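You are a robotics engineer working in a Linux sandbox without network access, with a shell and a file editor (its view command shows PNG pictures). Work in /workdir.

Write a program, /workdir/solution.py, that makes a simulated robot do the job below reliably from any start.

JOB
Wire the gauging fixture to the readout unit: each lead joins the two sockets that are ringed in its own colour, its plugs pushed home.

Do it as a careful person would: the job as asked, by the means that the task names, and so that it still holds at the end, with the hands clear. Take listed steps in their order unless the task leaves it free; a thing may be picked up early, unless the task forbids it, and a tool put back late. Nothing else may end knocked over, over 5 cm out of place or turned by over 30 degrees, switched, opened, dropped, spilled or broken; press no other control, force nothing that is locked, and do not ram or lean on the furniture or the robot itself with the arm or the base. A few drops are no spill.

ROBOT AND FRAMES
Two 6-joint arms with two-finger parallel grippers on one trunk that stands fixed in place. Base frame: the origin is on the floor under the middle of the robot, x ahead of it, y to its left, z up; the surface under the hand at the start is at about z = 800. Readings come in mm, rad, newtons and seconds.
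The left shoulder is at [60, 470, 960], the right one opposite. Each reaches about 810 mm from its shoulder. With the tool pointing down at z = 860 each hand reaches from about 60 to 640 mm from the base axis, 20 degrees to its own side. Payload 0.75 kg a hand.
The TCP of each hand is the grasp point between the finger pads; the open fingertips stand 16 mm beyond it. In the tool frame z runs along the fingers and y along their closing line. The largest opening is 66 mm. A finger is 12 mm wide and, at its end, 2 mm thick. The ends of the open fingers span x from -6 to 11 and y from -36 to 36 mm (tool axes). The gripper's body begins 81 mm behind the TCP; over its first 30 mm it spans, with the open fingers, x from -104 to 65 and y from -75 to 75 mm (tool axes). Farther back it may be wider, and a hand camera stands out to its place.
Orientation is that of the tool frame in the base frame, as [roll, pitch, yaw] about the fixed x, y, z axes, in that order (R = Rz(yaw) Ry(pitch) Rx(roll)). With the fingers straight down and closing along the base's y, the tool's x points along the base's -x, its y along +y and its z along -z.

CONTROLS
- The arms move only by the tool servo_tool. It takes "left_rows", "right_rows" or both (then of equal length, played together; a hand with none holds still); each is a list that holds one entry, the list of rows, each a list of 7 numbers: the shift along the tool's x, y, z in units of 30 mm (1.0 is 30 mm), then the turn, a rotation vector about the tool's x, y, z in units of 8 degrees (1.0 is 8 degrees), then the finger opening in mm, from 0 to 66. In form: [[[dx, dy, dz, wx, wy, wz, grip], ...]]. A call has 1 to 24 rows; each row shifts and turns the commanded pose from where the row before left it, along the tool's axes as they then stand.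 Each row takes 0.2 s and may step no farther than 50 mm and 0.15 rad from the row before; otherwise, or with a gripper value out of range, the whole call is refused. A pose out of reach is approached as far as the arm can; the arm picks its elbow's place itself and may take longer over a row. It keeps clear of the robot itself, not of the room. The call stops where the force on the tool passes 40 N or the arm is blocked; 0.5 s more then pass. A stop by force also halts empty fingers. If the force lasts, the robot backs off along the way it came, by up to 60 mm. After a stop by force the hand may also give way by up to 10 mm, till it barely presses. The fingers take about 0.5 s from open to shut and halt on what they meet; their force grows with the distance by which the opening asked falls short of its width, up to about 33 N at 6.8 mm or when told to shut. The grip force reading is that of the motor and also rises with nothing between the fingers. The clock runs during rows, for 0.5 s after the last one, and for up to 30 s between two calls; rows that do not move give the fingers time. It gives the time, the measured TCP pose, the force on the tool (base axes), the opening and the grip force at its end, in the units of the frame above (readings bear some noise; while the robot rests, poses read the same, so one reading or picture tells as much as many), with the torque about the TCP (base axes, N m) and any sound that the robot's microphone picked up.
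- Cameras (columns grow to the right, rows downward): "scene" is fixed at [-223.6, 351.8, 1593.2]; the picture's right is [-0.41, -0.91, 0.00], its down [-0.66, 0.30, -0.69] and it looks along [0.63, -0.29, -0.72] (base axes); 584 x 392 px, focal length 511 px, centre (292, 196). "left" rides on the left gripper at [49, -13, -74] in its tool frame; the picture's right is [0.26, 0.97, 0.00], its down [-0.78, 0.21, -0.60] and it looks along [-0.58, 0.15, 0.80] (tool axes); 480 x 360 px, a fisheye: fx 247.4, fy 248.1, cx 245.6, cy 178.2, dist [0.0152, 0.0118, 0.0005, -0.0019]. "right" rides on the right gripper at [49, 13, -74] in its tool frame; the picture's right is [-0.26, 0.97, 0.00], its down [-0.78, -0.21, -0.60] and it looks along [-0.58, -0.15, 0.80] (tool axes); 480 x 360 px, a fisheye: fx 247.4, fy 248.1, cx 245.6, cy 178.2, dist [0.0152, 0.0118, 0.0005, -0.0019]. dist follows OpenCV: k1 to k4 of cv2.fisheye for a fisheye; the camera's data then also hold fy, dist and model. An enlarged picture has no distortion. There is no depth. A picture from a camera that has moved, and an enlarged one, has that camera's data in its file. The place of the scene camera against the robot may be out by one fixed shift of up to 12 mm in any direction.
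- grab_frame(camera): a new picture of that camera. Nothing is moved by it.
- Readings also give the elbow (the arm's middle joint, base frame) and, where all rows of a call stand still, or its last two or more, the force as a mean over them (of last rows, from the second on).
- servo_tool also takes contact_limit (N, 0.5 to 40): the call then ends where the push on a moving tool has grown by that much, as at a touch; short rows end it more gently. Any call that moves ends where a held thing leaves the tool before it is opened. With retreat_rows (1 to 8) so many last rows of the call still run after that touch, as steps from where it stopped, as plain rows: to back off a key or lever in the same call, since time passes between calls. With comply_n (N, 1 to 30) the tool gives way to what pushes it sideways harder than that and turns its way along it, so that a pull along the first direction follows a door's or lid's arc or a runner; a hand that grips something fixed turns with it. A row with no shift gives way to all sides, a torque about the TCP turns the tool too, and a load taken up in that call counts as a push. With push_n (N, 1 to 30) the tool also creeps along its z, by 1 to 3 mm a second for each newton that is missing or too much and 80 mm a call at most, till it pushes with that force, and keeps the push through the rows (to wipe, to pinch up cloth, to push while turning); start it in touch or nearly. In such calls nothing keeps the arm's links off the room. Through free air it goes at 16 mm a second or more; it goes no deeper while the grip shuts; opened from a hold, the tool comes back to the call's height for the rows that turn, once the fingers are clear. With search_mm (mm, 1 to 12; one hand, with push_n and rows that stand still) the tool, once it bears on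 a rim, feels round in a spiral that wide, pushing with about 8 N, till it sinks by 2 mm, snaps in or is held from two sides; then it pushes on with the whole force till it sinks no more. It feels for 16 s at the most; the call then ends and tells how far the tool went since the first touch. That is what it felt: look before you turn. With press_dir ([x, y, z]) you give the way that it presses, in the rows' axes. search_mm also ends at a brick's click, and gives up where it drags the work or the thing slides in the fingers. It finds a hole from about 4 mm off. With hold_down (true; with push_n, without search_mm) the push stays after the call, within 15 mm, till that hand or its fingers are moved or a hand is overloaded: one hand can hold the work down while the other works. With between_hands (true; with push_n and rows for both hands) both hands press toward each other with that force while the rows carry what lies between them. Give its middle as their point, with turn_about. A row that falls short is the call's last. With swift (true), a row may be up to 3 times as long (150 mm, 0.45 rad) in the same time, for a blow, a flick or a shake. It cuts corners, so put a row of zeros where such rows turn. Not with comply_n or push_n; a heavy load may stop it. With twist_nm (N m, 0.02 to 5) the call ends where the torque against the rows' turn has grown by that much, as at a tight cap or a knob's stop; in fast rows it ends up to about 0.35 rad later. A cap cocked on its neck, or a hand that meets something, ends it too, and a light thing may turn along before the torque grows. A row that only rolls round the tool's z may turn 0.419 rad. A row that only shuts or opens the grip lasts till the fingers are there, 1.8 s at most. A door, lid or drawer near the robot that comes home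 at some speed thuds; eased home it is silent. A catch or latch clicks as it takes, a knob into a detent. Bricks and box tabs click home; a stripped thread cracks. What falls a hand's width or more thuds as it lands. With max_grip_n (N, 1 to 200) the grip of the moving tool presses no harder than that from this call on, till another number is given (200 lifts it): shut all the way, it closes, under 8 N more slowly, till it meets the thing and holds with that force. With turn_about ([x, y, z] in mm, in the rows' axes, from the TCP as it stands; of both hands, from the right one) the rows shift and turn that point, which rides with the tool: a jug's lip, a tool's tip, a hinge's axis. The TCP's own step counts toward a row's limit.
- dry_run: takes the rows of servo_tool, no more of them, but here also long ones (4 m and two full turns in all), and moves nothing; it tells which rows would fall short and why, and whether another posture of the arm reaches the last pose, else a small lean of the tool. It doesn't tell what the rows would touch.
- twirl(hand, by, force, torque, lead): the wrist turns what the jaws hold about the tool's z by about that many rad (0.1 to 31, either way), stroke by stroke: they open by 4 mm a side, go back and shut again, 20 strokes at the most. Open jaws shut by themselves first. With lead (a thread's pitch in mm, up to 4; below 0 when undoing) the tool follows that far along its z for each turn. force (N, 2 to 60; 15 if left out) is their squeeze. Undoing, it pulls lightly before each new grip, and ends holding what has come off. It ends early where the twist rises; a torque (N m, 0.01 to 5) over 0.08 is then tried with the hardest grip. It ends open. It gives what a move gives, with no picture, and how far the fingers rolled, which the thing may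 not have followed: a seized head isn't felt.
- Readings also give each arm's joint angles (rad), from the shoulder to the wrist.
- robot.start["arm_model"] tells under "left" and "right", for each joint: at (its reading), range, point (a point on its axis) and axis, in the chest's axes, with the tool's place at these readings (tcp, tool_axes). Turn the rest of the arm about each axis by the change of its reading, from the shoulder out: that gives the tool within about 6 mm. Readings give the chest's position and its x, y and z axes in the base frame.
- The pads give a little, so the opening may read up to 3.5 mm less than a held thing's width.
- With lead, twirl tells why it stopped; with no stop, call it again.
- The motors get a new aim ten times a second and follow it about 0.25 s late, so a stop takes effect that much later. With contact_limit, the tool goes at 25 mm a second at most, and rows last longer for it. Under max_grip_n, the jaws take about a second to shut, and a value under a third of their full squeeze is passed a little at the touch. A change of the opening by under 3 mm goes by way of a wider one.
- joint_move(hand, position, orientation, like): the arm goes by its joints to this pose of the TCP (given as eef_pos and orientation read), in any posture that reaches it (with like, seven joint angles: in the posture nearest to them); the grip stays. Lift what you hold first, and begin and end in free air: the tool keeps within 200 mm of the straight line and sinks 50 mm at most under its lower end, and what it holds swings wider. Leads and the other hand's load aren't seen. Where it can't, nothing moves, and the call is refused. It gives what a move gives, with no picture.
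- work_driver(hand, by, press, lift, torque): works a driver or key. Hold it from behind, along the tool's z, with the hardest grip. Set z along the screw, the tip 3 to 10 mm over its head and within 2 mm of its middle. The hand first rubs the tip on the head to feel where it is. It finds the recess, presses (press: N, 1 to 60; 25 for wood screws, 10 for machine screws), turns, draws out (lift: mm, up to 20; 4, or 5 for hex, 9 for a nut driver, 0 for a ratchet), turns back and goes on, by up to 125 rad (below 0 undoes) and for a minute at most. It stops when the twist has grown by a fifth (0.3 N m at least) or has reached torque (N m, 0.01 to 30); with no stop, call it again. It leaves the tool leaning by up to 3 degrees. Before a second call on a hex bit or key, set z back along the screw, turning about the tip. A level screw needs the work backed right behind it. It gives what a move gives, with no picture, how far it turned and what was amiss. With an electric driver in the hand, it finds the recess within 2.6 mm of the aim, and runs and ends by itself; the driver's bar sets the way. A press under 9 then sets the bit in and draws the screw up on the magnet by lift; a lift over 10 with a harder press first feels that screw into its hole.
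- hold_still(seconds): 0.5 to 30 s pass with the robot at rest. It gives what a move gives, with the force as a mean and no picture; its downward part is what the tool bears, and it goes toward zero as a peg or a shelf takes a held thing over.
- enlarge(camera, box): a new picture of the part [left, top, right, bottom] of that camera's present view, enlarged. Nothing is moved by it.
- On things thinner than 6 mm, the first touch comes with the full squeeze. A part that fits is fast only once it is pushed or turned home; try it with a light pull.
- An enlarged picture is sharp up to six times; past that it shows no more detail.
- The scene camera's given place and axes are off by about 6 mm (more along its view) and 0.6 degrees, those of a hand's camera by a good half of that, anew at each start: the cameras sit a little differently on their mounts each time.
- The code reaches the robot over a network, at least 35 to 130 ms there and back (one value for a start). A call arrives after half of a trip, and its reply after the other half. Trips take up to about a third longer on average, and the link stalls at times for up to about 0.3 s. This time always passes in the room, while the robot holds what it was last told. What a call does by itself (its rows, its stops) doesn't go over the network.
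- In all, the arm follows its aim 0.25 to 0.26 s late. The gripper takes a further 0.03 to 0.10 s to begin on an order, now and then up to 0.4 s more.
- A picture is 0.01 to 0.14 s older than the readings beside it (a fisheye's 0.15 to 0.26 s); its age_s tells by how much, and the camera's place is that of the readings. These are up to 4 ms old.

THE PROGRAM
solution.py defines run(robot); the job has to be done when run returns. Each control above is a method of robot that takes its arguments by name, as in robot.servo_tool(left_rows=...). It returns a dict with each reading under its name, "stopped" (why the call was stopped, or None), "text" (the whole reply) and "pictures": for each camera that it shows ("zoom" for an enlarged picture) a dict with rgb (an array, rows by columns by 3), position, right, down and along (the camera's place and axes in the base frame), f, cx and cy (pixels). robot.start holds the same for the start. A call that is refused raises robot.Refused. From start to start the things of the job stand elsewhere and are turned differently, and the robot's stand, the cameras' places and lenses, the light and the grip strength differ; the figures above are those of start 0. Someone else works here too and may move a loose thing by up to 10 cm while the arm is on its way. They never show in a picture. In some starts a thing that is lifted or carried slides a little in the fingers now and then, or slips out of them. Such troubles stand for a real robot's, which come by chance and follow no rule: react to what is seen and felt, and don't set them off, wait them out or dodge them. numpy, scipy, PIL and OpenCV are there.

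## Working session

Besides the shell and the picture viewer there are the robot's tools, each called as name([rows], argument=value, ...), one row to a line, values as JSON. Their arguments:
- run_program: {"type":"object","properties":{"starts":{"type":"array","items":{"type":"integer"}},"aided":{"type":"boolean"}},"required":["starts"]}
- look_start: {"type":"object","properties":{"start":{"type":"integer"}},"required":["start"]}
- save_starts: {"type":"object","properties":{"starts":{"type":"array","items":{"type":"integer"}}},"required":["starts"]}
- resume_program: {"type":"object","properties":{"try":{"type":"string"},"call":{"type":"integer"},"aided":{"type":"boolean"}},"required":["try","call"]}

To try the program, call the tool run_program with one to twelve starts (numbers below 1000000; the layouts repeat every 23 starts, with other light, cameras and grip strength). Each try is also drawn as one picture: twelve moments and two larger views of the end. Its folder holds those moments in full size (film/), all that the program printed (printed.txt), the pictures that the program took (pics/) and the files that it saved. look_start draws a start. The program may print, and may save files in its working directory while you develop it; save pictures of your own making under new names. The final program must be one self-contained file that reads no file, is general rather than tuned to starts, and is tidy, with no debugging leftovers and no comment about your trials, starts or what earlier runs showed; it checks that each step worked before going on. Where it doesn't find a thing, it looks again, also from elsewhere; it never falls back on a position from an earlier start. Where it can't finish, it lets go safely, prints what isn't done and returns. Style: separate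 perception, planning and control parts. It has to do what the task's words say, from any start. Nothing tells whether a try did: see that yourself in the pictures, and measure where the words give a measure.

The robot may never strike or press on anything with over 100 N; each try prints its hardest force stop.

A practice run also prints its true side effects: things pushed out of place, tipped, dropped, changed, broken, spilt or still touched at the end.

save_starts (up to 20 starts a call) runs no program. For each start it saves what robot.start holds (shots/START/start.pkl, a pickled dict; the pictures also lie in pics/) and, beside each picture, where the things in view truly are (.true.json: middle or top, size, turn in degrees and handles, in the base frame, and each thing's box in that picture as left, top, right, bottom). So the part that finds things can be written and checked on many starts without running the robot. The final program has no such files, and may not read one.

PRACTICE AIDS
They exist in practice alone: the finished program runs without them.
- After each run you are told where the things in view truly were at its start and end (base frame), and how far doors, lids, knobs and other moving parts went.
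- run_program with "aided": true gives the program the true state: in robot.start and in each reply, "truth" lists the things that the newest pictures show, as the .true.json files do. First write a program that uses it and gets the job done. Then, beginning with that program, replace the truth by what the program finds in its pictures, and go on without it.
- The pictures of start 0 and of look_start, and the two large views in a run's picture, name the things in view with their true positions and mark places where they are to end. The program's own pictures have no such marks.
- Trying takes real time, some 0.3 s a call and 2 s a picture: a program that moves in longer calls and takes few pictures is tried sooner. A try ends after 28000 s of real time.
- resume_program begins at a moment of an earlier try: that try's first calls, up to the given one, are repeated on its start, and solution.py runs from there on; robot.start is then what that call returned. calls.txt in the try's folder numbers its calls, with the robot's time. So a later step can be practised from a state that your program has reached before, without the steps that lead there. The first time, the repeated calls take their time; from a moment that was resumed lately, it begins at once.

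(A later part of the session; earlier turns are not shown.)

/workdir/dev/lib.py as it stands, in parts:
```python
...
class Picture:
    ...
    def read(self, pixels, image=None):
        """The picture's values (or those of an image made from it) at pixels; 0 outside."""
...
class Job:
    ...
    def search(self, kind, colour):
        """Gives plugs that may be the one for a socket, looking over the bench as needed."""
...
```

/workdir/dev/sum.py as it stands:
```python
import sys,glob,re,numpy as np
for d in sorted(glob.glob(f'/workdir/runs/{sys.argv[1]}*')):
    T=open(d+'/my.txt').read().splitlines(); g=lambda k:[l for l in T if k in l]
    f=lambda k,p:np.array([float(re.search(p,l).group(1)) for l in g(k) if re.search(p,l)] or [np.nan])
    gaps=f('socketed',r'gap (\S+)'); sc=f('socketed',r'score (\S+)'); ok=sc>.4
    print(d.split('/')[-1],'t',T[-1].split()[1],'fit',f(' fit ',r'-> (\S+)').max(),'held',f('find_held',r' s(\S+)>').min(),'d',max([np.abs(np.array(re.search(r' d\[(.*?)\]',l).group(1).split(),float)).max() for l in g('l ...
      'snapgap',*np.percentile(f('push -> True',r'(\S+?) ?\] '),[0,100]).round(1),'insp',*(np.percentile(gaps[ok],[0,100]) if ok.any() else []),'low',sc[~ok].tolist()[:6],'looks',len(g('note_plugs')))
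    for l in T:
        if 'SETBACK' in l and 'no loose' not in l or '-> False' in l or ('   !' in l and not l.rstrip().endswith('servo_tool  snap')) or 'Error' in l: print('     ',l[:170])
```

run_program(starts=[487,490,491,495,496,498,503,505])

```text
start 487: the program ran to its end; ended at 621 s after 306 calls; force stops 0; side effects: none; picture: runs/027_start487/film.png
truly, at the start (base frame, mm): green lead middle [363.0, 123.0, 802.0]; green plug middle [362.0, 372.0, 806.0], turned -1.0 degrees; green plug middle [356.0, -125.0, 806.0], turned 179.0 degrees; red lead middle [398.0, 226.0, 797.0]; red plug middle [474.0, 444.0, 807.0], turned -8.0 degrees; red plug middle [296.0, 93.0, 701.0], turned 137.0 degrees; blue lead middle [409.0, 97.0, 802.0]; blue plug middle [408.0, 342.0, 806.0], turned -6.0 degrees; blue plug middle [419.0, -147.0, 806.0], turned 177.0 degrees; yellow lead middle [403.0, 37.0, 805.0]; yellow plug middle [383.0, 269.0, 807.0], turned 15.0 degrees; yellow plug middle [364.0, -202.0, 806.0], turned 170.0 degrees; drill bush middle [434.0, -240.0, 815.0], turned -90.0 degrees; thumb nut middle [373.0, -280.0, 807.0], turned -90.0 degrees; drill bush middle [470.0, -240.0, 815.0], turned -90.0 degrees; drill bush middle [434.0, -276.0, 815.0], turned -90.0 degrees
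truly, at the end (base frame, mm): green lead middle [471.0, 88.0, 850.0]; green plug middle [527.0, 235.0, 881.0], turned 40.0 degrees; green plug middle [478.0, -75.0, 830.0], turned -93.0 degrees; red lead middle [478.0, 147.0, 845.0]; red plug middle [528.0, 315.0, 881.0], turned 11.0 degrees; red plug middle [478.0, -35.0, 830.0], turned -90.0 degrees; blue lead middle [477.0, 100.0, 848.0]; blue plug middle [528.0, 195.0, 881.0], turned 148.0 degrees; blue plug middle [478.0, 5.0, 830.0], turned 80.0 degrees; yellow lead middle [486.0, 129.0, 868.0]; yellow plug middle [529.0, 275.0, 881.0], turned -166.0 degrees; yellow plug middle [478.0, 45.0, 830.0], turned -89.0 degrees; shaft blank middle [374.0, -480.0, 819.0], turned 90.0 degrees; bush plate middle [438.0, -480.0, 806.0], turned -88.0 degrees; vee block middle [432.0, -685.0, 815.0], turned -12.0 degrees; thumb nut middle [373.0, -280.0, 807.0], turned -90.0 degrees
truly, parts that move: dial needle turns from 0 (shut) to 576 (open) degrees: -0.1 at the start, -0.1 to -0.1 on the way, -0.1 at the end; dial plunger slides from 0 (shut) to 8 (open) mm: -0 at the start, -0 to -0 on the way, -0 at the end; dial arm turns from 0 (shut) to 100 (open) degrees: -0 at the start, -0 to -0 on the way, -0 at the end
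yellow at the readout: the plug cannot go in as it is held
All four leads are connected.

start 490: the program ran to its end; ended at 475 s after 236 calls; force stops 0; side effects: none; picture: runs/027_start490/film.png
truly, at the start (base frame, mm): green lead middle [281.0, 102.0, 803.0]; green plug middle [297.0, 350.0, 806.0], turned -6.0 degrees; green plug middle [260.0, -146.0, 806.0], turned 174.0 degrees; red lead middle [286.0, 19.0, 803.0]; red plug middle [259.0, 259.0, 806.0], turned 15.0 degrees; red plug middle [282.0, -225.0, 806.0], turned 179.0 degrees; blue lead middle [325.0, 20.0, 803.0]; blue plug middle [321.0, 269.0, 806.0], turned 0.0 degrees; blue plug middle [321.0, -229.0, 806.0], turned 180.0 degrees; yellow lead middle [362.0, 29.0, 803.0]; yellow plug middle [360.0, 273.0, 806.0], turned 0.0 degrees; yellow plug middle [357.0, -214.0, 806.0], turned 180.0 degrees; dial arm middle [588.0, 216.0, 925.0], turned to -0.0 degrees (shut 0.0, open 100.0); drill bush middle [334.0, -340.0, 815.0], turned -90.0 degrees; drill bush middle [370.0, -340.0, 815.0], turned -90.0 degrees; drill bush middle [406.0, -340.0, 815.0], turned -90.0 degrees
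truly, at the end (base frame, mm): green lead middle [346.0, -18.0, 855.0]; green plug middle [428.0, 134.0, 881.0], turned -56.0 degrees; green plug middle [378.0, -175.0, 830.0], turned -95.0 degrees; red lead middle [362.0, 40.0, 864.0]; red plug middle [428.0, 214.0, 881.0], turned -58.0 degrees; red plug middle [378.0, -135.0, 830.0], turned -90.0 degrees; blue lead middle [405.0, -3.0, 874.0]; blue plug middle [428.0, 95.0, 881.0], turned -6.0 degrees; blue plug middle [377.0, -95.0, 830.0], turned -89.0 degrees; yellow lead middle [378.0, 48.0, 848.0]; yellow plug middle [428.0, 174.0, 881.0], turned -45.0 degrees; yellow plug middle [377.0, -56.0, 831.0], turned -52.0 degrees; shaft blank middle [274.0, -580.0, 819.0], turned 90.0 degrees; bush plate middle [338.0, -580.0, 806.0], turned -88.0 degrees; drill bush middle [334.0, -376.0, 815.0], turned -90.0 degrees; drill bush middle [370.0, -376.0, 815.0], turned -90.0 degrees
truly, parts that move: dial arm turns from 0 (shut) to 100 (open) degrees: -0 at the start, -0 to -0 on the way, -0 at the end; dial needle turns from 0 (shut) to 576 (open) degrees: -0.1 at the start, -0.1 to -0.1 on the way, -0.1 at the end; dial plunger slides from 0 (shut) to 8 (open) mm: -0 at the start, -0 to -0 on the way, -0 at the end; lid of the gauge case turns from 0 (shut) to 105 (open) degrees: -0 at the start, -0 to -0 on the way, -0 at the end; right bench drawer slides from 0 (shut) to 340 (open) mm: 0 at the start, 0 to 0 on the way, 0 at the end
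All four leads are connected.

start 491: the program ran to its end; ended at 553 s after 265 calls; force stops 0; side effects: none; picture: runs/027_start491/film.png
truly, at the start (base frame, mm): green lead middle [253.0, -5.0, 802.0]; green plug middle [245.0, 244.0, 806.0], turned 1.0 degrees; green plug middle [254.0, -254.0, 806.0], turned -179.0 degrees; red lead middle [342.0, 29.0, 803.0]; red plug middle [284.0, 266.0, 806.0], turned 8.0 degrees; red plug middle [394.0, -207.0, 806.0], turned -175.0 degrees; blue lead middle [322.0, 70.0, 803.0]; blue plug middle [321.0, 319.0, 806.0], turned 0.0 degrees; blue plug middle [321.0, -179.0, 806.0], turned 180.0 degrees; yellow lead middle [354.0, 70.0, 803.0]; yellow plug middle [350.0, 314.0, 806.0], turned 0.0 degrees; yellow plug middle [350.0, -173.0, 806.0], turned -180.0 degrees; dial arm middle [588.0, 266.0, 925.0], turned to -0.0 degrees (shut 0.0, open 100.0); drill bush middle [334.0, -290.0, 815.0], turned -90.0 degrees; drill bush middle [370.0, -290.0, 815.0], turned -90.0 degrees; drill bush middle [406.0, -290.0, 815.0], turned -90.0 degrees
truly, at the end (base frame, mm): green lead middle [358.0, 37.0, 849.0]; green plug middle [428.0, 185.0, 881.0], turned -78.0 degrees; green plug middle [378.0, -125.0, 830.0], turned -96.0 degrees; red lead middle [376.0, 87.0, 868.0]; red plug middle [428.0, 265.0, 881.0], turned 32.0 degrees; red plug middle [377.0, -84.0, 830.0], turned -98.0 degrees; blue lead middle [413.0, 52.0, 869.0]; blue plug middle [428.0, 145.0, 881.0], turned 6.0 degrees; blue plug middle [378.0, -45.0, 830.0], turned -94.0 degrees; yellow lead middle [370.0, 99.0, 845.0]; yellow plug middle [428.0, 225.0, 881.0], turned -77.0 degrees; yellow plug middle [378.0, -5.0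, 830.0], turned -98.0 degrees; shaft blank middle [274.0, -530.0, 819.0], turned 90.0 degrees; bush plate middle [338.0, -530.0, 806.0], turned -88.0 degrees; drill bush middle [334.0, -326.0, 815.0], turned -90.0 degrees; drill bush middle [370.0, -326.0, 815.0], turned -90.0 degrees
truly, parts that move: dial arm turns from 0 (shut) to 100 (open) degrees: -0 at the start, -0 to -0 on the way, -0 at the end; dial needle turns from 0 (shut) to 576 (open) degrees: -0.1 at the start, -0.1 to -0.1 on the way, -0.1 at the end; dial plunger slides from 0 (shut) to 8 (open) mm: -0 at the start, -0 to -0 on the way, -0 at the end
All four leads are connected.

start 495: the program ran to its end; ended at 528 s after 263 calls; force stops 1, the hardest at 40 N; side effects: none; picture: runs/027_start495/film.png
truly, at the start (base frame, mm): green lead middle [304.0, -31.0, 802.0]; green plug middle [295.0, 218.0, 806.0], turned 1.0 degrees; green plug middle [305.0, -279.0, 806.0], turned -179.0 degrees; red lead middle [342.0, -18.0, 803.0]; red plug middle [335.0, 226.0, 806.0], turned 1.0 degrees; red plug middle [341.0, -261.0, 806.0], turned -179.0 degrees; blue lead middle [362.0, -128.0, 803.0]; blue plug middle [376.0, 121.0, 806.0], turned -4.0 degrees; blue plug middle [340.0, -375.0, 806.0], turned 176.0 degrees; yellow lead middle [395.0, -48.0, 803.0]; yellow plug middle [406.0, 196.0, 806.0], turned -4.0 degrees; yellow plug middle [376.0, -290.0, 806.0], turned 176.0 degrees; dial arm middle [638.0, 166.0, 925.0], turned to -0.0 degrees (shut 0.0, open 100.0); drill bush middle [384.0, -390.0, 815.0], turned -90.0 degrees; drill bush middle [420.0, -390.0, 815.0], turned -90.0 degrees; drill bush middle [384.0, -426.0, 815.0], turned -90.0 degrees
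truly, at the end (base frame, mm): green lead middle [390.0, -70.0, 859.0]; green plug middle [478.0, 84.0, 882.0], turned -81.0 degrees; green plug middle [427.0, -225.0, 830.0], turned -87.0 degrees; red lead middle [410.0, -9.0, 865.0]; red plug middle [478.0, 165.0, 881.0], turned -59.0 degrees; red plug middle [428.0, -185.0, 830.0], turned -88.0 degrees; blue lead middle [412.0, -82.0, 852.0]; blue plug middle [478.0, 45.0, 881.0], turned 136.0 degrees; blue plug middle [427.0, -145.0, 830.0], turned -83.0 degrees; yellow lead middle [425.0, -11.0, 850.0]; yellow plug middle [478.0, 124.0, 881.0], turned 161.0 degrees; yellow plug middle [425.0, -106.0, 831.0], turned -78.0 degrees; drill bush middle [384.0, -426.0, 815.0], turned -90.0 degrees; thumb nut middle [323.0, -430.0, 807.0], turned -90.0 degrees; drill bush middle [420.0, -426.0, 815.0], turned -90.0 degrees; drill bush middle [384.0, -390.0, 815.0], turned -90.0 degrees
truly, parts that move: dial arm turns from 0 (shut) to 100 (open) degrees: -0 at the start, -0 to -0 on the way, -0 at the end; dial needle turns from 0 (shut) to 576 (open) degrees: -0.1 at the start, -0.1 to -0.1 on the way, -0.1 at the end; dial plunger slides from 0 (shut) to 8 (open) mm: -0 at the start, -0 to -0 on the way, -0 at the end
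All four leads are connected.

start 496: the program ran to its end; ended at 523 s after 265 calls; force stops 0; side effects: none; picture: runs/027_start496/film.png
truly, at the start (base frame, mm): green lead middle [263.0, 79.0, 802.0]; green plug middle [260.0, 328.0, 806.0], turned 0.0 degrees; green plug middle [259.0, -169.0, 806.0], turned 180.0 degrees; red lead middle [335.0, 151.0, 804.0]; red plug middle [371.0, 390.0, 806.0], turned -4.0 degrees; red plug middle [286.0, -87.0, 806.0], turned 171.0 degrees; blue lead middle [312.0, 73.0, 803.0]; blue plug middle [299.0, 322.0, 806.0], turned 2.0 degrees; blue plug middle [318.0, -176.0, 806.0], turned -178.0 degrees; yellow lead middle [356.0, 72.0, 802.0]; yellow plug middle [333.0, 314.0, 806.0], turned 10.0 degrees; yellow plug middle [357.0, -171.0, 806.0], turned -179.0 degrees; drill bush middle [334.0, -290.0, 815.0], turned -90.0 degrees; drill bush middle [370.0, -290.0, 815.0], turned -90.0 degrees; drill bush middle [406.0, -290.0, 815.0], turned -90.0 degrees; drill bush middle [334.0, -326.0, 815.0], turned -90.0 degrees
truly, at the end (base frame, mm): green lead middle [342.0, 30.0, 867.0]; green plug middle [428.0, 185.0, 881.0], turned -60.0 degrees; green plug middle [378.0, -125.0, 830.0], turned -90.0 degrees; red lead middle [370.0, 94.0, 846.0]; red plug middle [428.0, 265.0, 881.0], turned -5.0 degrees; red plug middle [378.0, -85.0, 830.0], turned -91.0 degrees; blue lead middle [336.0, 57.0, 856.0]; blue plug middle [428.0, 146.0, 882.0], turned -7.0 degrees; blue plug middle [378.0, -45.0, 829.0], turned -97.0 degrees; yellow lead middle [386.0, 104.0, 858.0]; yellow plug middle [428.0, 225.0, 881.0], turned 18.0 degrees; yellow plug middle [378.0, -5.0, 831.0], turned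 -37.0 degrees; shaft blank middle [274.0, -530.0, 819.0], turned 90.0 degrees; bush plate middle [338.0, -530.0, 806.0], turned -88.0 degrees; drill bush middle [334.0, -326.0, 815.0], turned -90.0 degrees; drill bush middle [370.0, -326.0, 815.0], turned -90.0 degrees
truly, parts that move: dial arm turns from 0 (shut) to 100 (open) degrees: -0 at the start, -0 to -0 on the way, -0 at the end; dial needle turns from 0 (shut) to 576 (open) degrees: -0.1 at the start, -0.1 to -0.1 on the way, -0.1 at the end; dial plunger slides from 0 (shut) to 8 (open) mm: -0 at the start, -0 to -0 on the way, -0 at the end; right bench drawer slides from 0 (shut) to 340 (open) mm: 0 at the start, 0 to 0 on the way, 0 at the end
blue at the readout: the plug cannot go in as it is held
All four leads are connected.

start 498: the program ran to its end; ended at 446 s after 225 calls; force stops 0; side effects: none; picture: runs/027_start498/film.png
truly, at the start (base frame, mm): green lead middle [320.0, 129.0, 802.0]; green plug middle [321.0, 378.0, 806.0], turned -1.0 degrees; green plug middle [311.0, -120.0, 806.0], turned 179.0 degrees; red lead middle [338.0, 56.0, 803.0]; red plug middle [336.0, 300.0, 806.0], turned 0.0 degrees; red plug middle [333.0, -188.0, 806.0], turned 180.0 degrees; blue lead middle [375.0, 70.0, 803.0]; blue plug middle [371.0, 319.0, 806.0], turned 0.0 degrees; blue plug middle [371.0, -179.0, 806.0], turned 180.0 degrees; yellow lead middle [416.0, 64.0, 803.0]; yellow plug middle [407.0, 308.0, 806.0], turned 1.0 degrees; yellow plug middle [417.0, -180.0, 806.0], turned -179.0 degrees; drill bush middle [384.0, -290.0, 815.0], turned -90.0 degrees; drill bush middle [420.0, -290.0, 815.0], turned -90.0 degrees; drill bush middle [384.0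, -326.0, 815.0], turned -90.0 degrees; drill bush middle [456.0, -290.0, 815.0], turned -90.0 degrees
truly, at the end (base frame, mm): green lead middle [416.0, 35.0, 853.0]; green plug middle [478.0, 185.0, 881.0], turned -33.0 degrees; green plug middle [428.0, -125.0, 830.0], turned -88.0 degrees; red lead middle [409.0, 88.0, 860.0]; red plug middle [478.0, 265.0, 881.0], turned -57.0 degrees; red plug middle [428.0, -85.0, 830.0], turned -90.0 degrees; blue lead middle [436.0, 32.0, 863.0]; blue plug middle [478.0, 145.0, 881.0], turned -52.0 degrees; blue plug middle [428.0, -45.0, 830.0], turned -82.0 degrees; yellow lead middle [449.0, 93.0, 874.0]; yellow plug middle [478.0, 225.0, 881.0], turned 11.0 degrees; yellow plug middle [428.0, -5.0, 831.0], turned 80.0 degrees; shaft blank middle [324.0, -530.0, 819.0], turned 90.0 degrees; bush plate middle [388.0, -530.0, 806.0], turned -88.0 degrees; drill bush middle [384.0, -326.0, 815.0], turned -90.0 degrees; thumb nut middle [323.0, -330.0, 807.0], turned -90.0 degrees
truly, parts that move: dial needle turns from 0 (shut) to 576 (open) degrees: -0.1 at the start, -0.1 to -0.1 on the way, -0.1 at the end; dial arm turns from 0 (shut) to 100 (open) degrees: -0 at the start, -0 to -0 on the way, -0 at the end; dial plunger slides from 0 (shut) to 8 (open) mm: -0 at the start, -0 to -0 on the way, -0 at the end
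All four leads are connected.

start 503: the program ran to its end; ended at 469 s after 223 calls; force stops 0; side effects: none; picture: runs/027_start503/film.png
truly, at the start (base frame, mm): green lead middle [282.0, 33.0, 802.0]; green plug middle [259.0, 278.0, 806.0], turned 4.0 degrees; green plug middle [292.0, -206.0, 806.0], turned 166.0 degrees; red lead middle [285.0, 119.0, 803.0]; red plug middle [284.0, 363.0, 806.0], turned -1.0 degrees; red plug middle [265.0, -123.0, 806.0], turned 174.0 degrees; blue lead middle [325.0, 120.0, 803.0]; blue plug middle [321.0, 369.0, 806.0], turned 0.0 degrees; blue plug middle [321.0, -129.0, 806.0], turned 179.0 degrees; yellow lead middle [371.0, 134.0, 803.0]; yellow plug middle [367.0, 378.0, 806.0], turned 0.0 degrees; yellow plug middle [367.0, -110.0, 806.0], turned 180.0 degrees; drill bush middle [334.0, -240.0, 815.0], turned -90.0 degrees; drill bush middle [370.0, -240.0, 815.0], turned -90.0 degrees; drill bush middle [406.0, -240.0, 815.0], turned -90.0 degrees; dial arm middle [588.0, 316.0, 925.0], turned to -0.0 degrees (shut 0.0, open 100.0)
truly, at the end (base frame, mm): green lead middle [371.0, 76.0, 868.0]; green plug middle [428.0, 235.0, 881.0], turned -67.0 degrees; green plug middle [378.0, -75.0, 830.0], turned -89.0 degrees; red lead middle [379.0, 138.0, 868.0]; red plug middle [428.0, 315.0, 881.0], turned -16.0 degrees; red plug middle [378.0, -34.0, 830.0], turned -92.0 degrees; blue lead middle [369.0, 73.0, 854.0]; blue plug middle [428.0, 195.0, 881.0], turned 64.0 degrees; blue plug middle [378.0, 5.0, 831.0], turned -67.0 degrees; yellow lead middle [396.0, 134.0, 874.0]; yellow plug middle [428.0, 275.0, 881.0], turned 17.0 degrees; yellow plug middle [378.0,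 45.0, 830.0], turned 91.0 degrees; shaft blank middle [274.0, -480.0, 819.0], turned 90.0 degrees; bush plate middle [338.0, -480.0, 806.0], turned -89.0 degrees; dial needle middle [564.0, 320.0, 931.0], turned to -0.1 degrees (shut 0.0, open 576.0); vee block middle [332.0, -685.0, 815.0], turned -12.0 degrees
truly, parts that move: dial arm turns from 0 (shut) to 100 (open) degrees: -0 at the start, -0 to -0 on the way, -0 at the end; dial needle turns from 0 (shut) to 576 (open) degrees: -0.1 at the start, -0.1 to -0.1 on the way, -0.1 at the end; dial plunger slides from 0 (shut) to 8 (open) mm: -0 at the start, -0 to -0 on the way, -0 at the end
All four leads are connected.

start 505: the program ran to its end; ended at 481 s after 231 calls; force stops 0; side effects: none; picture: runs/027_start505/film.png
truly, at the start (base frame, mm): green lead middle [263.0, 54.0, 802.0]; green plug middle [259.0, 303.0, 806.0], turned 1.0 degrees; green plug middle [257.0, -194.0, 806.0], turned 180.0 degrees; red lead middle [283.0, 128.0, 803.0]; red plug middle [263.0, 371.0, 806.0], turned 5.0 degrees; red plug middle [277.0, -113.0, 806.0], turned 169.0 degrees; blue lead middle [310.0, 60.0, 803.0]; blue plug middle [312.0, 309.0, 806.0], turned -1.0 degrees; blue plug middle [300.0, -189.0, 806.0], turned 177.0 degrees; yellow lead middle [364.0, 101.0, 803.0]; yellow plug middle [364.0, 345.0, 806.0], turned -1.0 degrees; yellow plug middle [357.0, -143.0, 806.0], turned 179.0 degrees; drill bush middle [334.0, -290.0, 815.0], turned -90.0 degrees; drill bush middle [370.0, -290.0, 815.0], turned -90.0 degrees; drill bush middle [406.0, -290.0, 815.0], turned -90.0 degrees; drill bush middle [334.0, -326.0, 815.0], turned -90.0 degrees
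truly, at the end (base frame, mm): green lead middle [350.0, 36.0, 843.0]; green plug middle [428.0, 185.0, 881.0], turned 3.0 degrees; green plug middle [378.0, -125.0, 830.0], turned -92.0 degrees; red lead middle [363.0, 94.0, 842.0]; red plug middle [428.0, 265.0, 881.0], turned -53.0 degrees; red plug middle [378.0, -85.0, 830.0], turned -91.0 degrees; blue lead middle [350.0, 37.0, 880.0]; blue plug middle [428.0, 144.0, 882.0], turned 158.0 degrees; blue plug middle [378.0, -45.0, 831.0], turned -80.0 degrees; yellow lead middle [375.0, 113.0, 864.0]; yellow plug middle [427.0, 225.0, 881.0], turned 79.0 degrees; yellow plug middle [378.0, -5.0, 830.0], turned 88.0 degrees; shaft blank middle [274.0, -530.0, 819.0], turned 90.0 degrees; bush plate middle [338.0, -530.0, 806.0], turned -88.0 degrees; drill bush middle [334.0, -326.0, 815.0], turned -90.0 degrees; drill bush middle [370.0, -326.0, 815.0], turned -90.0 degrees
truly, parts that move: dial arm turns from 0 (shut) to 100 (open) degrees: -0 at the start, -0 to -0 on the way, -0 at the end; dial needle turns from 0 (shut) to 576 (open) degrees: -0.1 at the start, -0.1 to -0.1 on the way, -0.1 at the end; dial plunger slides from 0 (shut) to 8 (open) mm: -0 at the start, -0 to -0 on the way, -0 at the end; right bench drawer slides from 0 (shut) to 340 (open) mm: 0 at the start, 0 to 0 on the way, 0 at the end
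All four leads are connected.
```

```bash
cd /workdir; python dev/sum.py 027; grep "in_the_way" runs/027_*/my.txt | grep -v "set()" | cut -c10-150;  grep -E "socketed|inspect|connect " runs/027_start495/my.txt | cut -c1-120
```

```text
027_start487 t 620.8 fit 0.31 held 0.82 d 2.3 snapgap -2.8 -1.5 insp -0.3 0.8 low [] looks 35
       83 183.1 push -> False [  3.9 -15.5   1. ]  w11.9
       86 188.5 line_up SETBACK the plug cannot go in as it is held
027_start490 t 474.8 fit 0.41 held 0.88 d 2.1 snapgap -0.2 0.6 insp -0.4 0.8 low [] looks 16
027_start491 t 552.8 fit 0.46 held 0.96 d 1.7 snapgap 0.8 1.8 insp 0.5 1.0 low [] looks 21
027_start495 t 528.3 fit 0.43 held 0.84 d 1.4 snapgap 0.1 3.0 insp 0.1 2.8 low [] looks 19
       89 206.9    ! servo_tool stopped in row 3 (right hand): the force on the tool passed its limit at 40 N (the readings are from after the stop); the commanded pose is now 
027_start496 t 523.5 fit 0.4 held 0.82 d 1.0 snapgap -2.4 -1.3 insp -0.5 0.6 low [] looks 19
      134 295.3 push -> False [ -2.  -13.3   0.5]  w11.6
      137 299.9 line_up SETBACK the plug cannot go in as it is held
027_start498 t 445.5 fit 0.29 held 0.88 d 1.0 snapgap 0.0 0.5 insp 0.3 0.8 low [] looks 16
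027_start503 t 468.7 fit 0.24 held 0.88 d 1.2 snapgap -0.4 1.3 insp -0.6 0.4 low [] looks 16
027_start505 t 481.4 fit 0.3 held 0.76 d 0.8 snapgap -1.5 -0.5 insp -0.4 0.9 low [] looks 16
start487/my.txt: 92 198.5 leads_in_the_way <y [ 406.3 -116.8  812.4] h-45 p0 s0.92> -> {'green'} 
start487/my.txt:131 260.1 leads_in_the_way <b [ 417.2 -162.2  807.2] h-94 p1 s0.85> -> {'green'} 
start487/my.txt:238 474.4 leads_in_the_way <g [424.1 366.8 806.6] h64 p-0 s0.82> -> {'red'} 
start490/my.txt: 92 220.9 leads_in_the_way <b [ 318.2 -246.4  805.5] h-90 p-1 s0.92> -> {'yellow'} 
start496/my.txt: 97 236.7 leads_in_the_way <b [ 311.3 -190.7  808.2] h-88 p-1 s0.93> -> {'red'} 
start496/my.txt:223 446.0 leads_in_the_way <y [330.8 325.6 809.2] h98 p-1 s0.85> -> {'red'} 
start498/my.txt: 89 209.3 leads_in_the_way <b [ 375.4 -191.4  806.6] h-90 p0 s0.97> -> {'yellow'} 
start503/my.txt: 89 217.2 leads_in_the_way <b [ 321.9 -142.4  807.2] h-93 p1 s0.85> -> {'green', 'yellow'} 
start503/my.txt: 91 220.4 leads_in_the_way <g [ 287.6 -217.4  806.7] h-109 p-0 s0.69> -> {'red'} 
start505/my.txt: 93 227.0 leads_in_the_way <b [ 301.9 -202.9  806.8] h-93 p0 s0.82> -> {'yellow'} 
start505/my.txt:114 262.0 leads_in_the_way <r [ 277.4 -127.8  806.4] h-101 p-1 s0.93> -> {'green'} 
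start505/my.txt:173 368.3 leads_in_the_way <g [261.2 314.7 806.7] h94 p1 s0.77> -> {'red'} 
start505/my.txt:175 370.9 leads_in_the_way <r [271.7 348.1 806.9] h90 p1 s0.66> -> {'green'} 
 92 210.3 connect readout yellow -> None 
121 256.3 connect readout blue -> None 
145 297.1 connect readout red -> None 
165 330.2 connect readout green -> None 
191 381.0 connect fixture blue -> None 
214 422.8 connect fixture green -> None 
234 466.1 connect fixture yellow -> None 
256 504.9 connect fixture red -> None 
259 513.5    socketed blue gap 0.6 score 0.70
259 513.5    socketed green gap 1.4 score 0.66
259 513.5    socketed red gap 0.7 score 0.75
259 513.5    socketed yellow gap 0.1 score 0.74
259 513.5 inspect fixture -> None []
262 523.6    socketed blue gap 0.2 score 0.85
262 523.6    socketed green gap 0.7 score 0.85
262 523.6    socketed red gap 0.2 score 0.82
262 523.6    socketed yellow gap 2.8 score 0.69
262 523.6 inspect readout -> None []
```

```bash
cd /workdir; sed -n '/^ 7[0-9] /,/^ 92 .*connect/p' runs/027_start495/my.txt | cut -c1-260; echo; sed -n '/^ 6[5-9] /,/^ 92 .*leads/p' runs/027_start487/my.txt | cut -c1-200; echo;  sed -n '/^118 /,/^140 /p' runs/027_start496/my.txt | cut -c1-200; cat dev/calls.py
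```

```text
 70 176.1 note_plugs -> [<r [ 349.8 -273.1  808.9] h-88 p1 s0.87> <y [ 383.5 -301.6  808.1] h-93 p-0 s0.87> <g [ 313.4 -291.2  808.8] h-88 p1 s0.80>] 
 70 176.1 leads_in_the_way <y [ 383.8 -301.8  808.3] h-92 p-0 s0.84> -> set() 
 72 179.2 note_plugs -> [<y [ 384.2 -301.4  808.5] h-91 p-1 s0.92>] 
 72 179.2 close_in <y [ 383.8 -301.8  808.3] h-92 p-0 s0.84> readout 21.00 -> [<y [ 384.2 -301.4  808.5] h-91 p-1 s0.92> <G r o21 lean30 roll-0>] 
 75 183.1 settle -> 0.59 [ 1.  -0.6 -0.3]
 77 186.0 take -> <y [17.5  0.5 21. ] h-1 p31 s0.92> 11.5
 79 191.4 find_held_plug -> <y [17.   0.4 20.3] h2 p29 s0.84> 
 79 191.4 line_up -> <I <y [17.   0.4 20.3] h2 p29 s0.84> d[-0.   0.2  0.6] side[0.0, 0.0, 1.0]> 
 82 195.1 settle -> 0.81 [-1.5  0.2 -0.4]
 85 201.0 enter -> True [-1.5 -0.5  7. ]  w11.5
 89 206.9    ! servo_tool stopped in row 3 (right hand): the force on the tool passed its limit at 40 N (the readings are from after the stop); the commanded pose is now the measured one snap
 89 206.9 push -> True [-1.3 -0.6  3. ] snap w11.5
 90 207.9 withstands_pull -> True [-1.1 -0.6  3.3] snap w11.5
 92 210.3 connect readout yellow -> None 

 66 155.4 note_plugs -> [<b [ 416.6 -162.6  807. ] h-93 p-0 s0.95> <g [ 354.7 -141.   806.7] h-90 p-0 s0.91> <y [ 361.2 -216.9  806.4] h-100 p-0 s0.80>] 
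 66 155.4 leads_in_the_way <y [ 361.3 -215.5  806.6] h-99 p-1 s0.59> -> set() 
 68 158.7 note_plugs -> [<y [ 361.1 -216.8  806.4] h-100 p-1 s0.92>] 
 68 158.7 close_in <y [ 361.3 -215.5  806.6] h-99 p-1 s0.59> readout 21.00 -> [<y [ 361.1 -216.8  806.4] h-100 p-1 s0.92> <G r o21 lean30 roll0>] 
 70 161.4 settle -> 0.89 [0.7 0.4 0.8]
 72 164.2 take -> <y [17.4  0.5 22.3] h-0 p31 s0.92> 11.9
 75 170.7 find_held_plug -> <y [16.3  0.2 26.2] h0 p34 s0.90> 
 75 170.7 line_up -> <I <y [16.3  0.2 26.2] h0 p34 s0.90> d[ 0.  -1.6 -2.3] side[0.0, -0.26, 0.97]> 
 78 173.9 settle -> 3.75 [-2.4 -2.2 -3. ]
 79 176.3 enter -> True [ 5.  -2.9  7.3]  w11.9
 83 183.1 push -> False [  3.9 -15.5   1. ]  w11.9
 86 188.5 find_held_plug -> <y [17.2  0.4 15.5] h1 p7 s0.91> 
 86 188.5 line_up SETBACK the plug cannot go in as it is held
 88 193.4 put_down -> None 
 92 198.5 note_plugs -> [<y [ 405.3 -111.   806.8] h-40 p0 s0.92> <g [ 354.6 -140.1  806.8] h-91 p1 s0.85>] 
 92 198.5 leads_in_the_way <y [ 406.3 -116.8  812.4] h-45 p0 s0.92> -> {'green'} 

import sys; sys.path.insert(0,'/workdir/dev')
from replay import *
L,cal,Ps=load(sys.argv[1],lambda n:False); h=sys.argv[4] if len(sys.argv)>4 else 'left'
np.set_printoptions(precision=2,suppress=True)
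for n,name,kw,r in L:
    if int(sys.argv[2])<=n<=int(sys.argv[3]) and name in('servo_tool','joint_move'):
        print(n,name,r['t'],np.array(r[h+'_eef_pos']),np.array(r[h+'_force']),np.array(r[h+'_joint angles']),r['stopped'], len(kw.get(h+'_rows',[[]])[0]), [l for l in r['text'].split('\n') if not l.startswith(('t:','left_','right_','chest'))])
```

```bash
cd /workdir; awk '$1>=116 && $1<=142' runs/027_start496/my.txt | cut -c1-200; python - <<'E'
import glob,re,numpy as np
R=[]
for f in sorted(glob.glob('/workdir/runs/0[12][0-9]*/my.txt')):
    if int(f.split('/')[3][:3])<20: continue
    T=open(f).read().splitlines(); last=None
    for i,l in enumerate(T):
        v=lambda l:np.array(re.search(r'\[(.*?)\]',l.split('->')[1]).group(1).split(),float)
        if 'line_up -> ' in l: kind='r' if abs(float(l.split(',')[-1].strip(' ]>')))>.5 else 'f'; n0=int(l.split()[0]); held=v(l)
        if ' settle -> ' in l: st=float(l.split('->')[1].split()[0]); n1=int(l.split()[0])
        if 'enter -> ' in l: last=(v(l),int(l.split()[0]))
        if 'push -> ' in l: R.append((f.split('/')[3],int(l.split()[0]),kind,'True' in l,st,last[1]-n1,int(l.split()[0])-last[1],last[0],v(l),held))
np.set_printoptions(precision=1,suppress=True,linewidth=200)
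for k in 'rf':
    A=[r for r in R if r[2]==k and r[3]]
    print(k,len(A),'lat',np.percentile([np.hypot(*r[7][:2]) for r in A],[50,90,99,100]),'gap',np.percentile([r[7][2] for r in A],[0,10,50,90,100]),'enter calls',np.bincount([r[5] for r in A]),'push calls',np.bincount([r[6] for r in A]),'drift',np.percentile([np.hypot(*(r[8]-r[7])[:2]) for r in A],[50,90,99,100]),'held z',np.percentile([r[9][2] for r in A],[1,10,50,90,99]))
for r in R:
    if not r[3] or r[6]>=3: print(*r)
E
```

```text
117 266.2 connect readout red -> None 
119 271.8 note_plugs -> [<b [ 311.1 -190.6  808.1] h-88 p-1 s0.95>] 
119 271.8 close_in <b [ 311.3 -190.7  808.2] h-88 p-1 s0.93> readout 21.00 -> [<b [ 311.1 -190.6  808.1] h-88 p-1 s0.95> <G r o21 lean30 roll0>] 
121 274.6 settle -> 0.66 [ 0.5 -0.8 -0.5]
123 277.4 take -> <b [16.3  0.2 20.9] h-0 p31 s0.95> 11.6
126 284.2 find_held_plug -> <b [18.3  0.1 21.8] h1 p30 s0.96> 
126 284.2 line_up -> <I <b [18.3  0.1 21.8] h1 p30 s0.96> d[-0.  -0.  -0.1] side[0.0, 0.0, 1.0]> 
129 287.4 settle -> 2.40 [-0.1 -1.2 -2. ]
130 289.4 enter -> True [ 1.1 -2.1  7. ]  w11.6
134 295.3 push -> False [ -2.  -13.3   0.5]  w11.6
137 299.9 find_held_plug -> <b [17.4 -0.1 12.4] h0 p4 s0.89> 
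137 299.9 line_up SETBACK the plug cannot go in as it is held
139 305.7 put_down -> None 
r 176 lat [1.4 2.2 3.2 3.5] gap [4.4 5.7 6.6 7.3 7.8] enter calls [  0 128  18  21   9] push calls [  0 134  41   0   1] drift [0.4 0.8 1.5 2.4] held z [13.8 18.8 21.1 23.2 25. ]
f 177 lat [1.3 2.2 2.9 3.6] gap [3.5 4.5 5.8 6.8 7.3] enter calls [  0 136  14  26   1] push calls [  0 173   4] drift [0.3 0.6 1.8 3.2] held z [17.  18.9 20.3 21.6 23.1]
023_start27 84 r False 1.36 3 4 [1.7 0.7 5.1] [ 1.3 -4.5 -0.8] [18.9  0.7 20.7]
023_start27 95 r False 0.44 1 4 [1.2 0.2 5.8] [ 0.5 -2.8 -0.3] [17.7 -0.  19.2]
025_start312 158 r False 1.6 3 4 [ 0.2 -1.8  6.3] [ 1.2 -5.8  1.7] [16.6 -0.1 21.8]
027_start487 83 r False 3.75 1 4 [ 5.  -2.9  7.3] [  3.9 -15.5   1. ] [16.3  0.2 26.2]
027_start495 89 r True 0.81 3 4 [-1.5 -0.5  7. ] [-1.3 -0.6  3. ] [17.   0.4 20.3]
027_start496 134 r False 2.4 1 4 [ 1.1 -2.1  7. ] [ -2.  -13.3   0.5] [18.3  0.1 21.8]
```

```bash
cd /workdir; cat > dev/ins.py <<'E'
import glob,re,sys,numpy as np
R=[]
for f in sorted(glob.glob('/workdir/runs/0[1-9][0-9]*/my.txt')):
    if int(f.split('/')[3][:3])<int(sys.argv[1]): continue
    T=open(f).read().splitlines(); last=None
    for i,l in enumerate(T):
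        v=lambda l:np.array(re.search(r'\[(.*?)\]',l.split('->')[1]).group(1).split(),float)
        if 'line_up -> ' in l: kind='r' if abs(float(l.split(',')[-1].strip(' ]>')))>.5 else 'f'; n0=int(l.split()[0]); held=v(l)
        if ' settle -> ' in l: st=float(l.split('->')[1].split()[0]); n1=int(l.split()[0])
        if 'enter -> ' in l: last=(v(l),int(l.split()[0]))
        if 'push -> ' in l: R.append((f.split('/')[3],int(l.split()[0]),kind,'True' in l,st,last[1]-n1,int(l.split()[0])-last[1],last[0],v(l),held))
np.set_printoptions(precision=1,suppress=True,linewidth=200)
if __name__=='__main__':
  for k in 'rf':
    A=[r for r in R if r[2]==k and r[3]]
    for c in range(1,6):
        B=[r for r in A if r[5]==c]
        if B: print(k,c,len(B),'travel',np.percentile([r[7][2]-r[8][2] for r in B],[0,10,50,90,100]),'snap',np.percentile([r[8][2] for r in B],[0,10,50,90,100]),'lat mean',np.mean([r[7][:2] for r in B],0),np.std([r[7][:2] for r in B],0),'settle',np.percentile([r[4] for r in B],[50,90,100]))
    S={}
    for r in A: S.setdefault(r[0],[]).append(r[8])
    S=[np.array(v) for v in S.values() if len(v)>3]
    print('  between runs',np.std([v.mean(0) for v in S],0),'within',np.sqrt(np.mean([v.var(0,ddof=1) for v in S],0)),'mean',np.mean([v.mean(0) for v in S],0))
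  for r in R:
    if not r[3] or r[6]>=3: print(*r[:8],np.mean([q[8] for q in R if q[0]==r[0] and q[2]==r[2] and q[3]],0))
E
python dev/ins.py 20; python dev/calls.py 027_start495 82 90 right | cut -c1-130;  python dev/calls.py 027_start496 127 134 right | cut -c1-130
```

```text
r 1 128 travel [5.2 5.8 6.5 7.5 8.2] snap [-2.8 -1.3 -0.   0.7  1.5] lat mean [0.2 0.9] [1.1 0.6] settle [0.8 1.3 3. ]
r 2 18 travel [4.3 5.7 6.3 7.  7.3] snap [-0.9 -0.3  0.8  1.6  3.1] lat mean [0.2 0.8] [1.1 0.6] settle [0.7 1.1 1.7]
r 3 21 travel [4.  4.6 5.5 6.1 6.2] snap [-0.3 -0.2  0.6  2.   3. ] lat mean [0.1 0.5] [1.3 0.9] settle [0.7 0.8 2.1]
r 4 9 travel [4.5 4.8 5.1 6.9 7.5] snap [0.3 0.3 1.7 2.4 2.8] lat mean [-0.   0.9] [1.3 1.4] settle [1.  1.4 1.9]
  between runs [1.2 0.6 0.9] within [0.3 0.6 0.6] mean [0.  0.8 0.1]
f 1 136 travel [4.4 5.1 5.7 6.9 9.7] snap [-3.2 -1.4  0.   1.1  1.8] lat mean [-0.   0.8] [0.8 0.7] settle [0.8 1.2 2.1]
f 2 14 travel [5.2 5.3 6.5 8.  8.3] snap [-1.7 -1.4 -0.3  0.8  0.9] lat mean [-0.4  0.9] [0.9 0.7] settle [0.9 1.  1.6]
f 3 26 travel [3.8 4.2 4.9 5.6 7.7] snap [-4.2 -1.1  0.3  1.2  1.5] lat mean [-0.2  1.2] [1.1 1.2] settle [0.8 1.4 2.6]
f 4 1 travel [4.7 4.7 4.7 4.7 4.7] snap [0.1 0.1 0.1 0.1 0.1] lat mean [-1.6 -1.1] [0. 0.] settle [0.9 0.9 0.9]
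  between runs [0.9 0.6 0.9] within [0.5 0.8 0.6] mean [ 0.1  0.8 -0.1]
023_start27 84 r False 1.36 3 4 [1.7 0.7 5.1] [1.1 0.3 0.5]
023_start27 95 r False 0.44 1 4 [1.2 0.2 5.8] [1.1 0.3 0.5]
025_start312 158 r False 1.6 3 4 [ 0.2 -1.8  6.3] [ 1.1 -0.8  1.5]
027_start487 83 r False 3.75 1 4 [ 5.  -2.9  7.3] [ 0.5  1.5 -2.2]
027_start495 89 r True 0.81 3 4 [-1.5 -0.5  7. ] [-1.7  0.   1.7]
027_start496 134 r False 2.4 1 4 [ 1.1 -2.1  7. ] [ 1.3  2.  -2.1]
82 servo_tool 195.1 [ 410.4 -126.8  834.2] [0.4 0.8 2.3] [ 0.93  0.51  0.    1.7  -0.56  0.78 -1.75] None 2 ["right joints allow a
83 servo_tool 197.1 [ 415.9 -125.2  834.1] [-9.3 -5.7  0.5] [ 0.92  0.52  0.    1.67 -0.55  0.77 -1.77] None 7 ["right joints allo
84 servo_tool 198.1 [ 415.8 -125.2  834.1] [-1.8  3.3 -7.5] [ 0.92  0.52  0.    1.67 -0.54  0.78 -1.77] None 2 ["right joints allo
85 servo_tool 201.0 [ 416.3 -125.2  834.2] [-4.4  1.4  2.7] [ 0.92  0.52  0.    1.67 -0.54  0.77 -1.77] None 11 ["right joints all
86 servo_tool 202.8 [ 419.3 -124.8  834. ] [-21.3 -12.    4.6] [ 0.91  0.53  0.    1.66 -0.53  0.79 -1.8 ] None 6 ["right joints a
87 servo_tool 204.2 [ 420.1 -124.4  833.9] [-27.3 -15.2   5.5] [ 0.91  0.53  0.    1.65 -0.53  0.79 -1.8 ] None 4 ["right joints a
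88 servo_tool 205.7 [ 420.7 -124.2  833.9] [-32.4 -18.    5.8] [ 0.91  0.54  0.    1.65 -0.53  0.79 -1.82] None 4 ["right joints a
89 servo_tool 206.9 [ 420.  -125.8  834.3] [-3.  -3.5  4.1] [ 0.91  0.53  0.    1.65 -0.53  0.79 -1.83] stopped in row 3 (right ha
90 servo_tool 207.9 [ 419.7 -125.9  834.4] [-4.7 -5.7  3.4] [ 0.91  0.53  0.    1.65 -0.53  0.79 -1.83] None 2 ["right joints allo
127 servo_tool 285.5 [342.1 -39.2 839.6] [-3.1 -6.2  1. ] [ 1.16  0.57  0.    1.58 -0.62  0.83 -1.64] None 3 ["right joints allow 
128 servo_tool 286.5 [341.9 -39.  837.1] [0.2 1.  2.6] [ 1.16  0.58  0.    1.58 -0.62  0.83 -1.66] None 2 ["right joints allow a t
129 servo_tool 287.4 [342.9 -40.7 836. ] [0.7 0.9 2.5] [ 1.16  0.58  0.    1.59 -0.63  0.83 -1.66] None 2 ["right joints allow a t
130 servo_tool 289.4 [347.7 -40.  836.2] [ -9.9 -10.1   1.3] [ 1.15  0.59  0.    1.57 -0.62  0.84 -1.66] None 7 ["right joints all
131 servo_tool 291.2 [348.2 -39.2 834.2] [-18.6 -13.1   4.5] [ 1.15  0.59  0.    1.56 -0.61  0.84 -1.68] None 6 ["right joints all
132 servo_tool 292.5 [349.1 -37.5 832. ] [-21.5 -12.6   2. ] [ 1.15  0.6   0.    1.55 -0.61  0.84 -1.69] None 4 ["right joints all
133 servo_tool 293.9 [351.3 -37.6 828.3] [-21.9 -12.9   0.9] [ 1.14  0.62  0.    1.54 -0.61  0.84 -1.7 ] None 4 ["right joints all
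134 servo_tool 295.3 [354.3 -37.9 825. ] [-22.1  -8.3   0.3] [ 1.14  0.62  0.    1.54 -0.62  0.83 -1.71] None 4 ["right joints all
```

```bash
cd /workdir; cat > solution.py <<'E'
import numpy as np
from scipy.spatial.transform import Rotation
def run(robot):
    def show(r):
        t=robot.grab_frame(camera='right').get('truth') or []
        print(np.round(r['right_eef_pos'],1),r['right_force'],r.get('heard'),[(np.round(x['centre'],1).tolist()) for x in t if x['name']=='yellow plug' and x['centre'][2]>820])
    r=robot.start; show(r)
    for d in ([3,-3,0],[3,-2,0],[3,-2,0],[3,-2,0],[-6,4,0],[-6,5,0],[-3,2,0],[-3,2,0],[-3,2,0],[-3,2,0],[-3,2,0],[-3,2,0],[-3,2,0],[-3,2,0]):
        R=Rotation.from_euler('xyz',r['right_orientation']).as_matrix()
        r=robot.servo_tool(right_rows=[[[*(R.T@d/30),0,0,0,0],[0]*7,[0]*7]]); show(r)
E
```

```text
(no output)
```

resume_program(try="027_start495", call=90, aided=true)

```text
start 495: the program ran to its end; ended at 227 s after 29 calls; force stops 1, the hardest at 40 N; side effects: yellow lead b is still touched; yellow lead is still touched; picture: runs/028_start495/film.png
truly, at the start (base frame, mm): green lead middle [304.0, -31.0, 802.0]; green plug middle [295.0, 218.0, 806.0], turned 1.0 degrees; green plug middle [305.0, -279.0, 806.0], turned -179.0 degrees; red lead middle [342.0, -18.0, 803.0]; red plug middle [335.0, 226.0, 806.0], turned 1.0 degrees; red plug middle [341.0, -261.0, 806.0], turned -179.0 degrees; blue lead middle [362.0, -128.0, 803.0]; blue plug middle [376.0, 121.0, 806.0], turned -4.0 degrees; blue plug middle [340.0, -375.0, 806.0], turned 176.0 degrees; yellow lead middle [395.0, -48.0, 803.0]; yellow plug middle [406.0, 196.0, 806.0], turned -4.0 degrees; yellow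 plug middle [376.0, -290.0, 806.0], turned 176.0 degrees; dial arm middle [638.0, 166.0, 925.0], turned to -0.0 degrees (shut 0.0, open 100.0); drill bush middle [384.0, -390.0, 815.0], turned -90.0 degrees; drill bush middle [420.0, -390.0, 815.0], turned -90.0 degrees; drill bush middle [384.0, -426.0, 815.0], turned -90.0 degrees
truly, at the end (base frame, mm): green lead middle [304.0, -31.0, 802.0]; green plug middle [295.0, 218.0, 806.0], turned 1.0 degrees; green plug middle [305.0, -279.0, 806.0], turned -179.0 degrees; red lead middle [342.0, -18.0, 803.0]; red plug middle [335.0, 226.0, 806.0], turned 1.0 degrees; red plug middle [341.0, -261.0, 806.0], turned -179.0 degrees; blue lead middle [362.0, -128.0, 803.0]; blue plug middle [376.0, 121.0, 806.0], turned -4.0 degrees; blue plug middle [340.0, -375.0, 806.0], turned 176.0 degrees; yellow lead middle [396.0, -6.0, 812.0]; yellow plug middle [420.0, 197.0, 807.0], turned -179.0 degrees; yellow plug middle [400.0, -88.0, 829.0], turned -90.0 degrees; drill bush middle [384.0, -390.0, 815.0], turned -90.0 degrees; drill bush middle [420.0, -390.0, 815.0], turned -90.0 degrees; drill bush middle [456.0, -390.0, 815.0], turned -90.0 degrees; right bench drawer middle [442.0, -330.0, 652.0], slid to 0.0 (shut 0.0, open 340.0)
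truly, parts that move: dial arm turns from 0 (shut) to 100 (open) degrees: -0 at the start, -0 to -0 on the way, -0 at the end; right bench drawer slides from 0 (shut) to 340 (open) mm: 0 at the start, 0 to 0 on the way, 0 at the end
[ 419.5 -125.6  834.1] [-4.4, -4.2, 3.0] None [[425.0, -106.0, 830.0]]
[ 419.5 -125.6  834. ] [-2.1, 0.0, 4.3] None [[425.0, -106.0, 830.0]]
[ 419.6 -125.6  834. ] [-4.9, -1.1, 5.2] None [[425.0, -106.0, 830.0]]
[ 419.6 -125.6  834. ] [-5.9, -1.3, 6.5] None [[425.0, -106.0, 830.0]]
[ 419.7 -125.6  834.1] [-7.6, -0.4, 6.7] None [[425.0, -106.0, 830.0]]
[ 419.6 -125.7  834.1] [-4.6, -2.9, 6.1] None [[425.0, -106.0, 830.0]]
[ 419.4 -125.6  834.1] [-1.5, -3.9, 3.2] None [[425.0, -106.0, 830.0]]
[ 419.3 -125.6  834.1] [-1.2, -3.4, 2.2] None [[425.0, -106.0, 830.0]]
[ 419.  -125.6  834.1] [0.2, -4.6, 2.4] None [[424.0, -106.0, 830.0]]
[ 418.9 -125.8  834.3] [2.6, -4.4, 0.4] None [[424.0, -106.0, 830.0]]
[ 418.6 -125.8  834.3] [4.5, -2.9, -1.0] None [[424.0, -106.0, 830.0]]
[ 416.7 -125.6  834. ] [4.0, -3.2, 0.4] None [[422.0, -106.0, 830.0]]
[ 414.3 -125.   833.9] [6.0, 0.3, 2.7] pop [[419.0, -105.0, 830.0]]
[ 412.9 -124.9  833.8] [5.0, -2.0, 3.2] None [[418.0, -105.0, 829.0]]
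[ 395.9 -108.   833.3] [3.1, 3.2, 0.5] None [[400.0, -88.0, 829.0]]
```

```bash
cd /workdir; sed -i 's/for d in (.*):/for d in [[6,-5,0]]*3+[[4,-2.5,0]]*8+[[-10,7,0]]*4:/' solution.py; cat solution.py | grep "for d"
```

```text
    for d in [[6,-5,0]]*3+[[4,-2.5,0]]*8+[[-10,7,0]]*4:
```

resume_program(try="027_start495", call=90, aided=true)

```text
start 495: the program ran to its end; ended at 228 s after 31 calls; force stops 0; side effects: yellow lead b is still touched; picture: runs/029_start495/film.png
truly, at the start (base frame, mm): green lead middle [304.0, -31.0, 802.0]; green plug middle [295.0, 218.0, 806.0], turned 1.0 degrees; green plug middle [305.0, -279.0, 806.0], turned -179.0 degrees; red lead middle [342.0, -18.0, 803.0]; red plug middle [335.0, 226.0, 806.0], turned 1.0 degrees; red plug middle [341.0, -261.0, 806.0], turned -179.0 degrees; blue lead middle [362.0, -128.0, 803.0]; blue plug middle [376.0, 121.0, 806.0], turned -4.0 degrees; blue plug middle [340.0, -375.0, 806.0], turned 176.0 degrees; yellow lead middle [395.0, -48.0, 803.0]; yellow plug middle [406.0, 196.0, 806.0], turned -4.0 degrees; yellow plug middle [376.0, -290.0, 806.0], turned 176.0 degrees; dial arm middle [638.0, 166.0, 925.0], turned to -0.0 degrees (shut 0.0, open 100.0); drill bush middle [384.0, -390.0, 815.0], turned -90.0 degrees; drill bush middle [420.0, -390.0, 815.0], turned -90.0 degrees; drill bush middle [384.0, -426.0, 815.0], turned -90.0 degrees
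truly, at the end (base frame, mm): green lead middle [304.0, -31.0, 802.0]; green plug middle [295.0, 218.0, 806.0], turned 1.0 degrees; green plug middle [305.0, -279.0, 806.0], turned -179.0 degrees; red lead middle [342.0, -18.0, 803.0]; red plug middle [335.0, 226.0, 806.0], turned 1.0 degrees; red plug middle [341.0, -261.0, 806.0], turned -179.0 degrees; blue lead middle [362.0, -128.0, 803.0]; blue plug middle [376.0, 121.0, 806.0], turned -4.0 degrees; blue plug middle [340.0, -375.0, 806.0], turned 176.0 degrees; yellow lead middle [402.0, -11.0, 810.0]; yellow plug middle [420.0, 197.0, 807.0], turned -179.0 degrees; yellow plug middle [425.0, -107.0, 827.0], turned -118.0 degrees; drill bush middle [420.0, -390.0, 815.0], turned -90.0 degrees; drill bush middle [384.0, -390.0, 815.0], turned -90.0 degrees; drill bush middle [456.0, -390.0, 815.0], turned -90.0 degrees; drill bush middle [420.0, -426.0, 815.0], turned -90.0 degrees
truly, parts that move: dial arm turns from 0 (shut) to 100 (open) degrees: -0 at the start, -0 to -0 on the way, -0 at the end
[ 419.5 -125.6  834.1] [-4.4, -4.2, 3.0] None [[425.0, -106.0, 830.0]]
[ 419.6 -125.6  834. ] [-3.2, -1.6, 5.7] None [[425.0, -106.0, 830.0]]
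[ 419.7 -125.5  834.1] [-8.6, -1.9, 7.2] None [[425.0, -106.0, 830.0]]
[ 420.  -125.6  833.9] [-10.5, 1.0, 8.8] None [[425.0, -107.0, 830.0]]
[ 420.3 -125.5  833.7] [-14.3, -1.4, 8.8] None [[425.0, -107.0, 829.0]]
[ 420.5 -125.4  833.5] [-16.0, -1.9, 10.5] None [[425.0, -107.0, 829.0]]
[ 420.6 -125.5  833.2] [-17.4, -3.7, 9.3] None [[425.0, -107.0, 829.0]]
[ 420.9 -125.7  832.9] [-21.0, -4.1, 9.4] None [[425.0, -107.0, 829.0]]
[ 421.4 -125.8  832.1] [-24.3, -6.8, 11.1] None [[425.0, -107.0, 828.0]]
[ 421.7 -125.7  831.6] [-27.5, -7.7, 9.3] None [[425.0, -107.0, 828.0]]
[ 422.1 -126.   831.3] [-28.6, -7.4, 8.7] None [[425.0, -108.0, 827.0]]
[ 422.6 -125.9  830.6] [-29.1, -6.3, 9.4] None [[426.0, -108.0, 827.0]]
[ 422.5 -126.1  830.5] [-21.6, -3.4, 7.0] None [[426.0, -108.0, 827.0]]
[ 422.4 -126.2  830.3] [-15.3, -2.3, 6.5] None [[426.0, -107.0, 827.0]]
[ 422.2 -126.4  830.2] [-10.3, -2.9, 2.8] None [[425.0, -107.0, 826.0]]
[ 421.3 -126.5  830.4] [-3.8, -1.6, -0.2] None [[425.0, -107.0, 827.0]]
```

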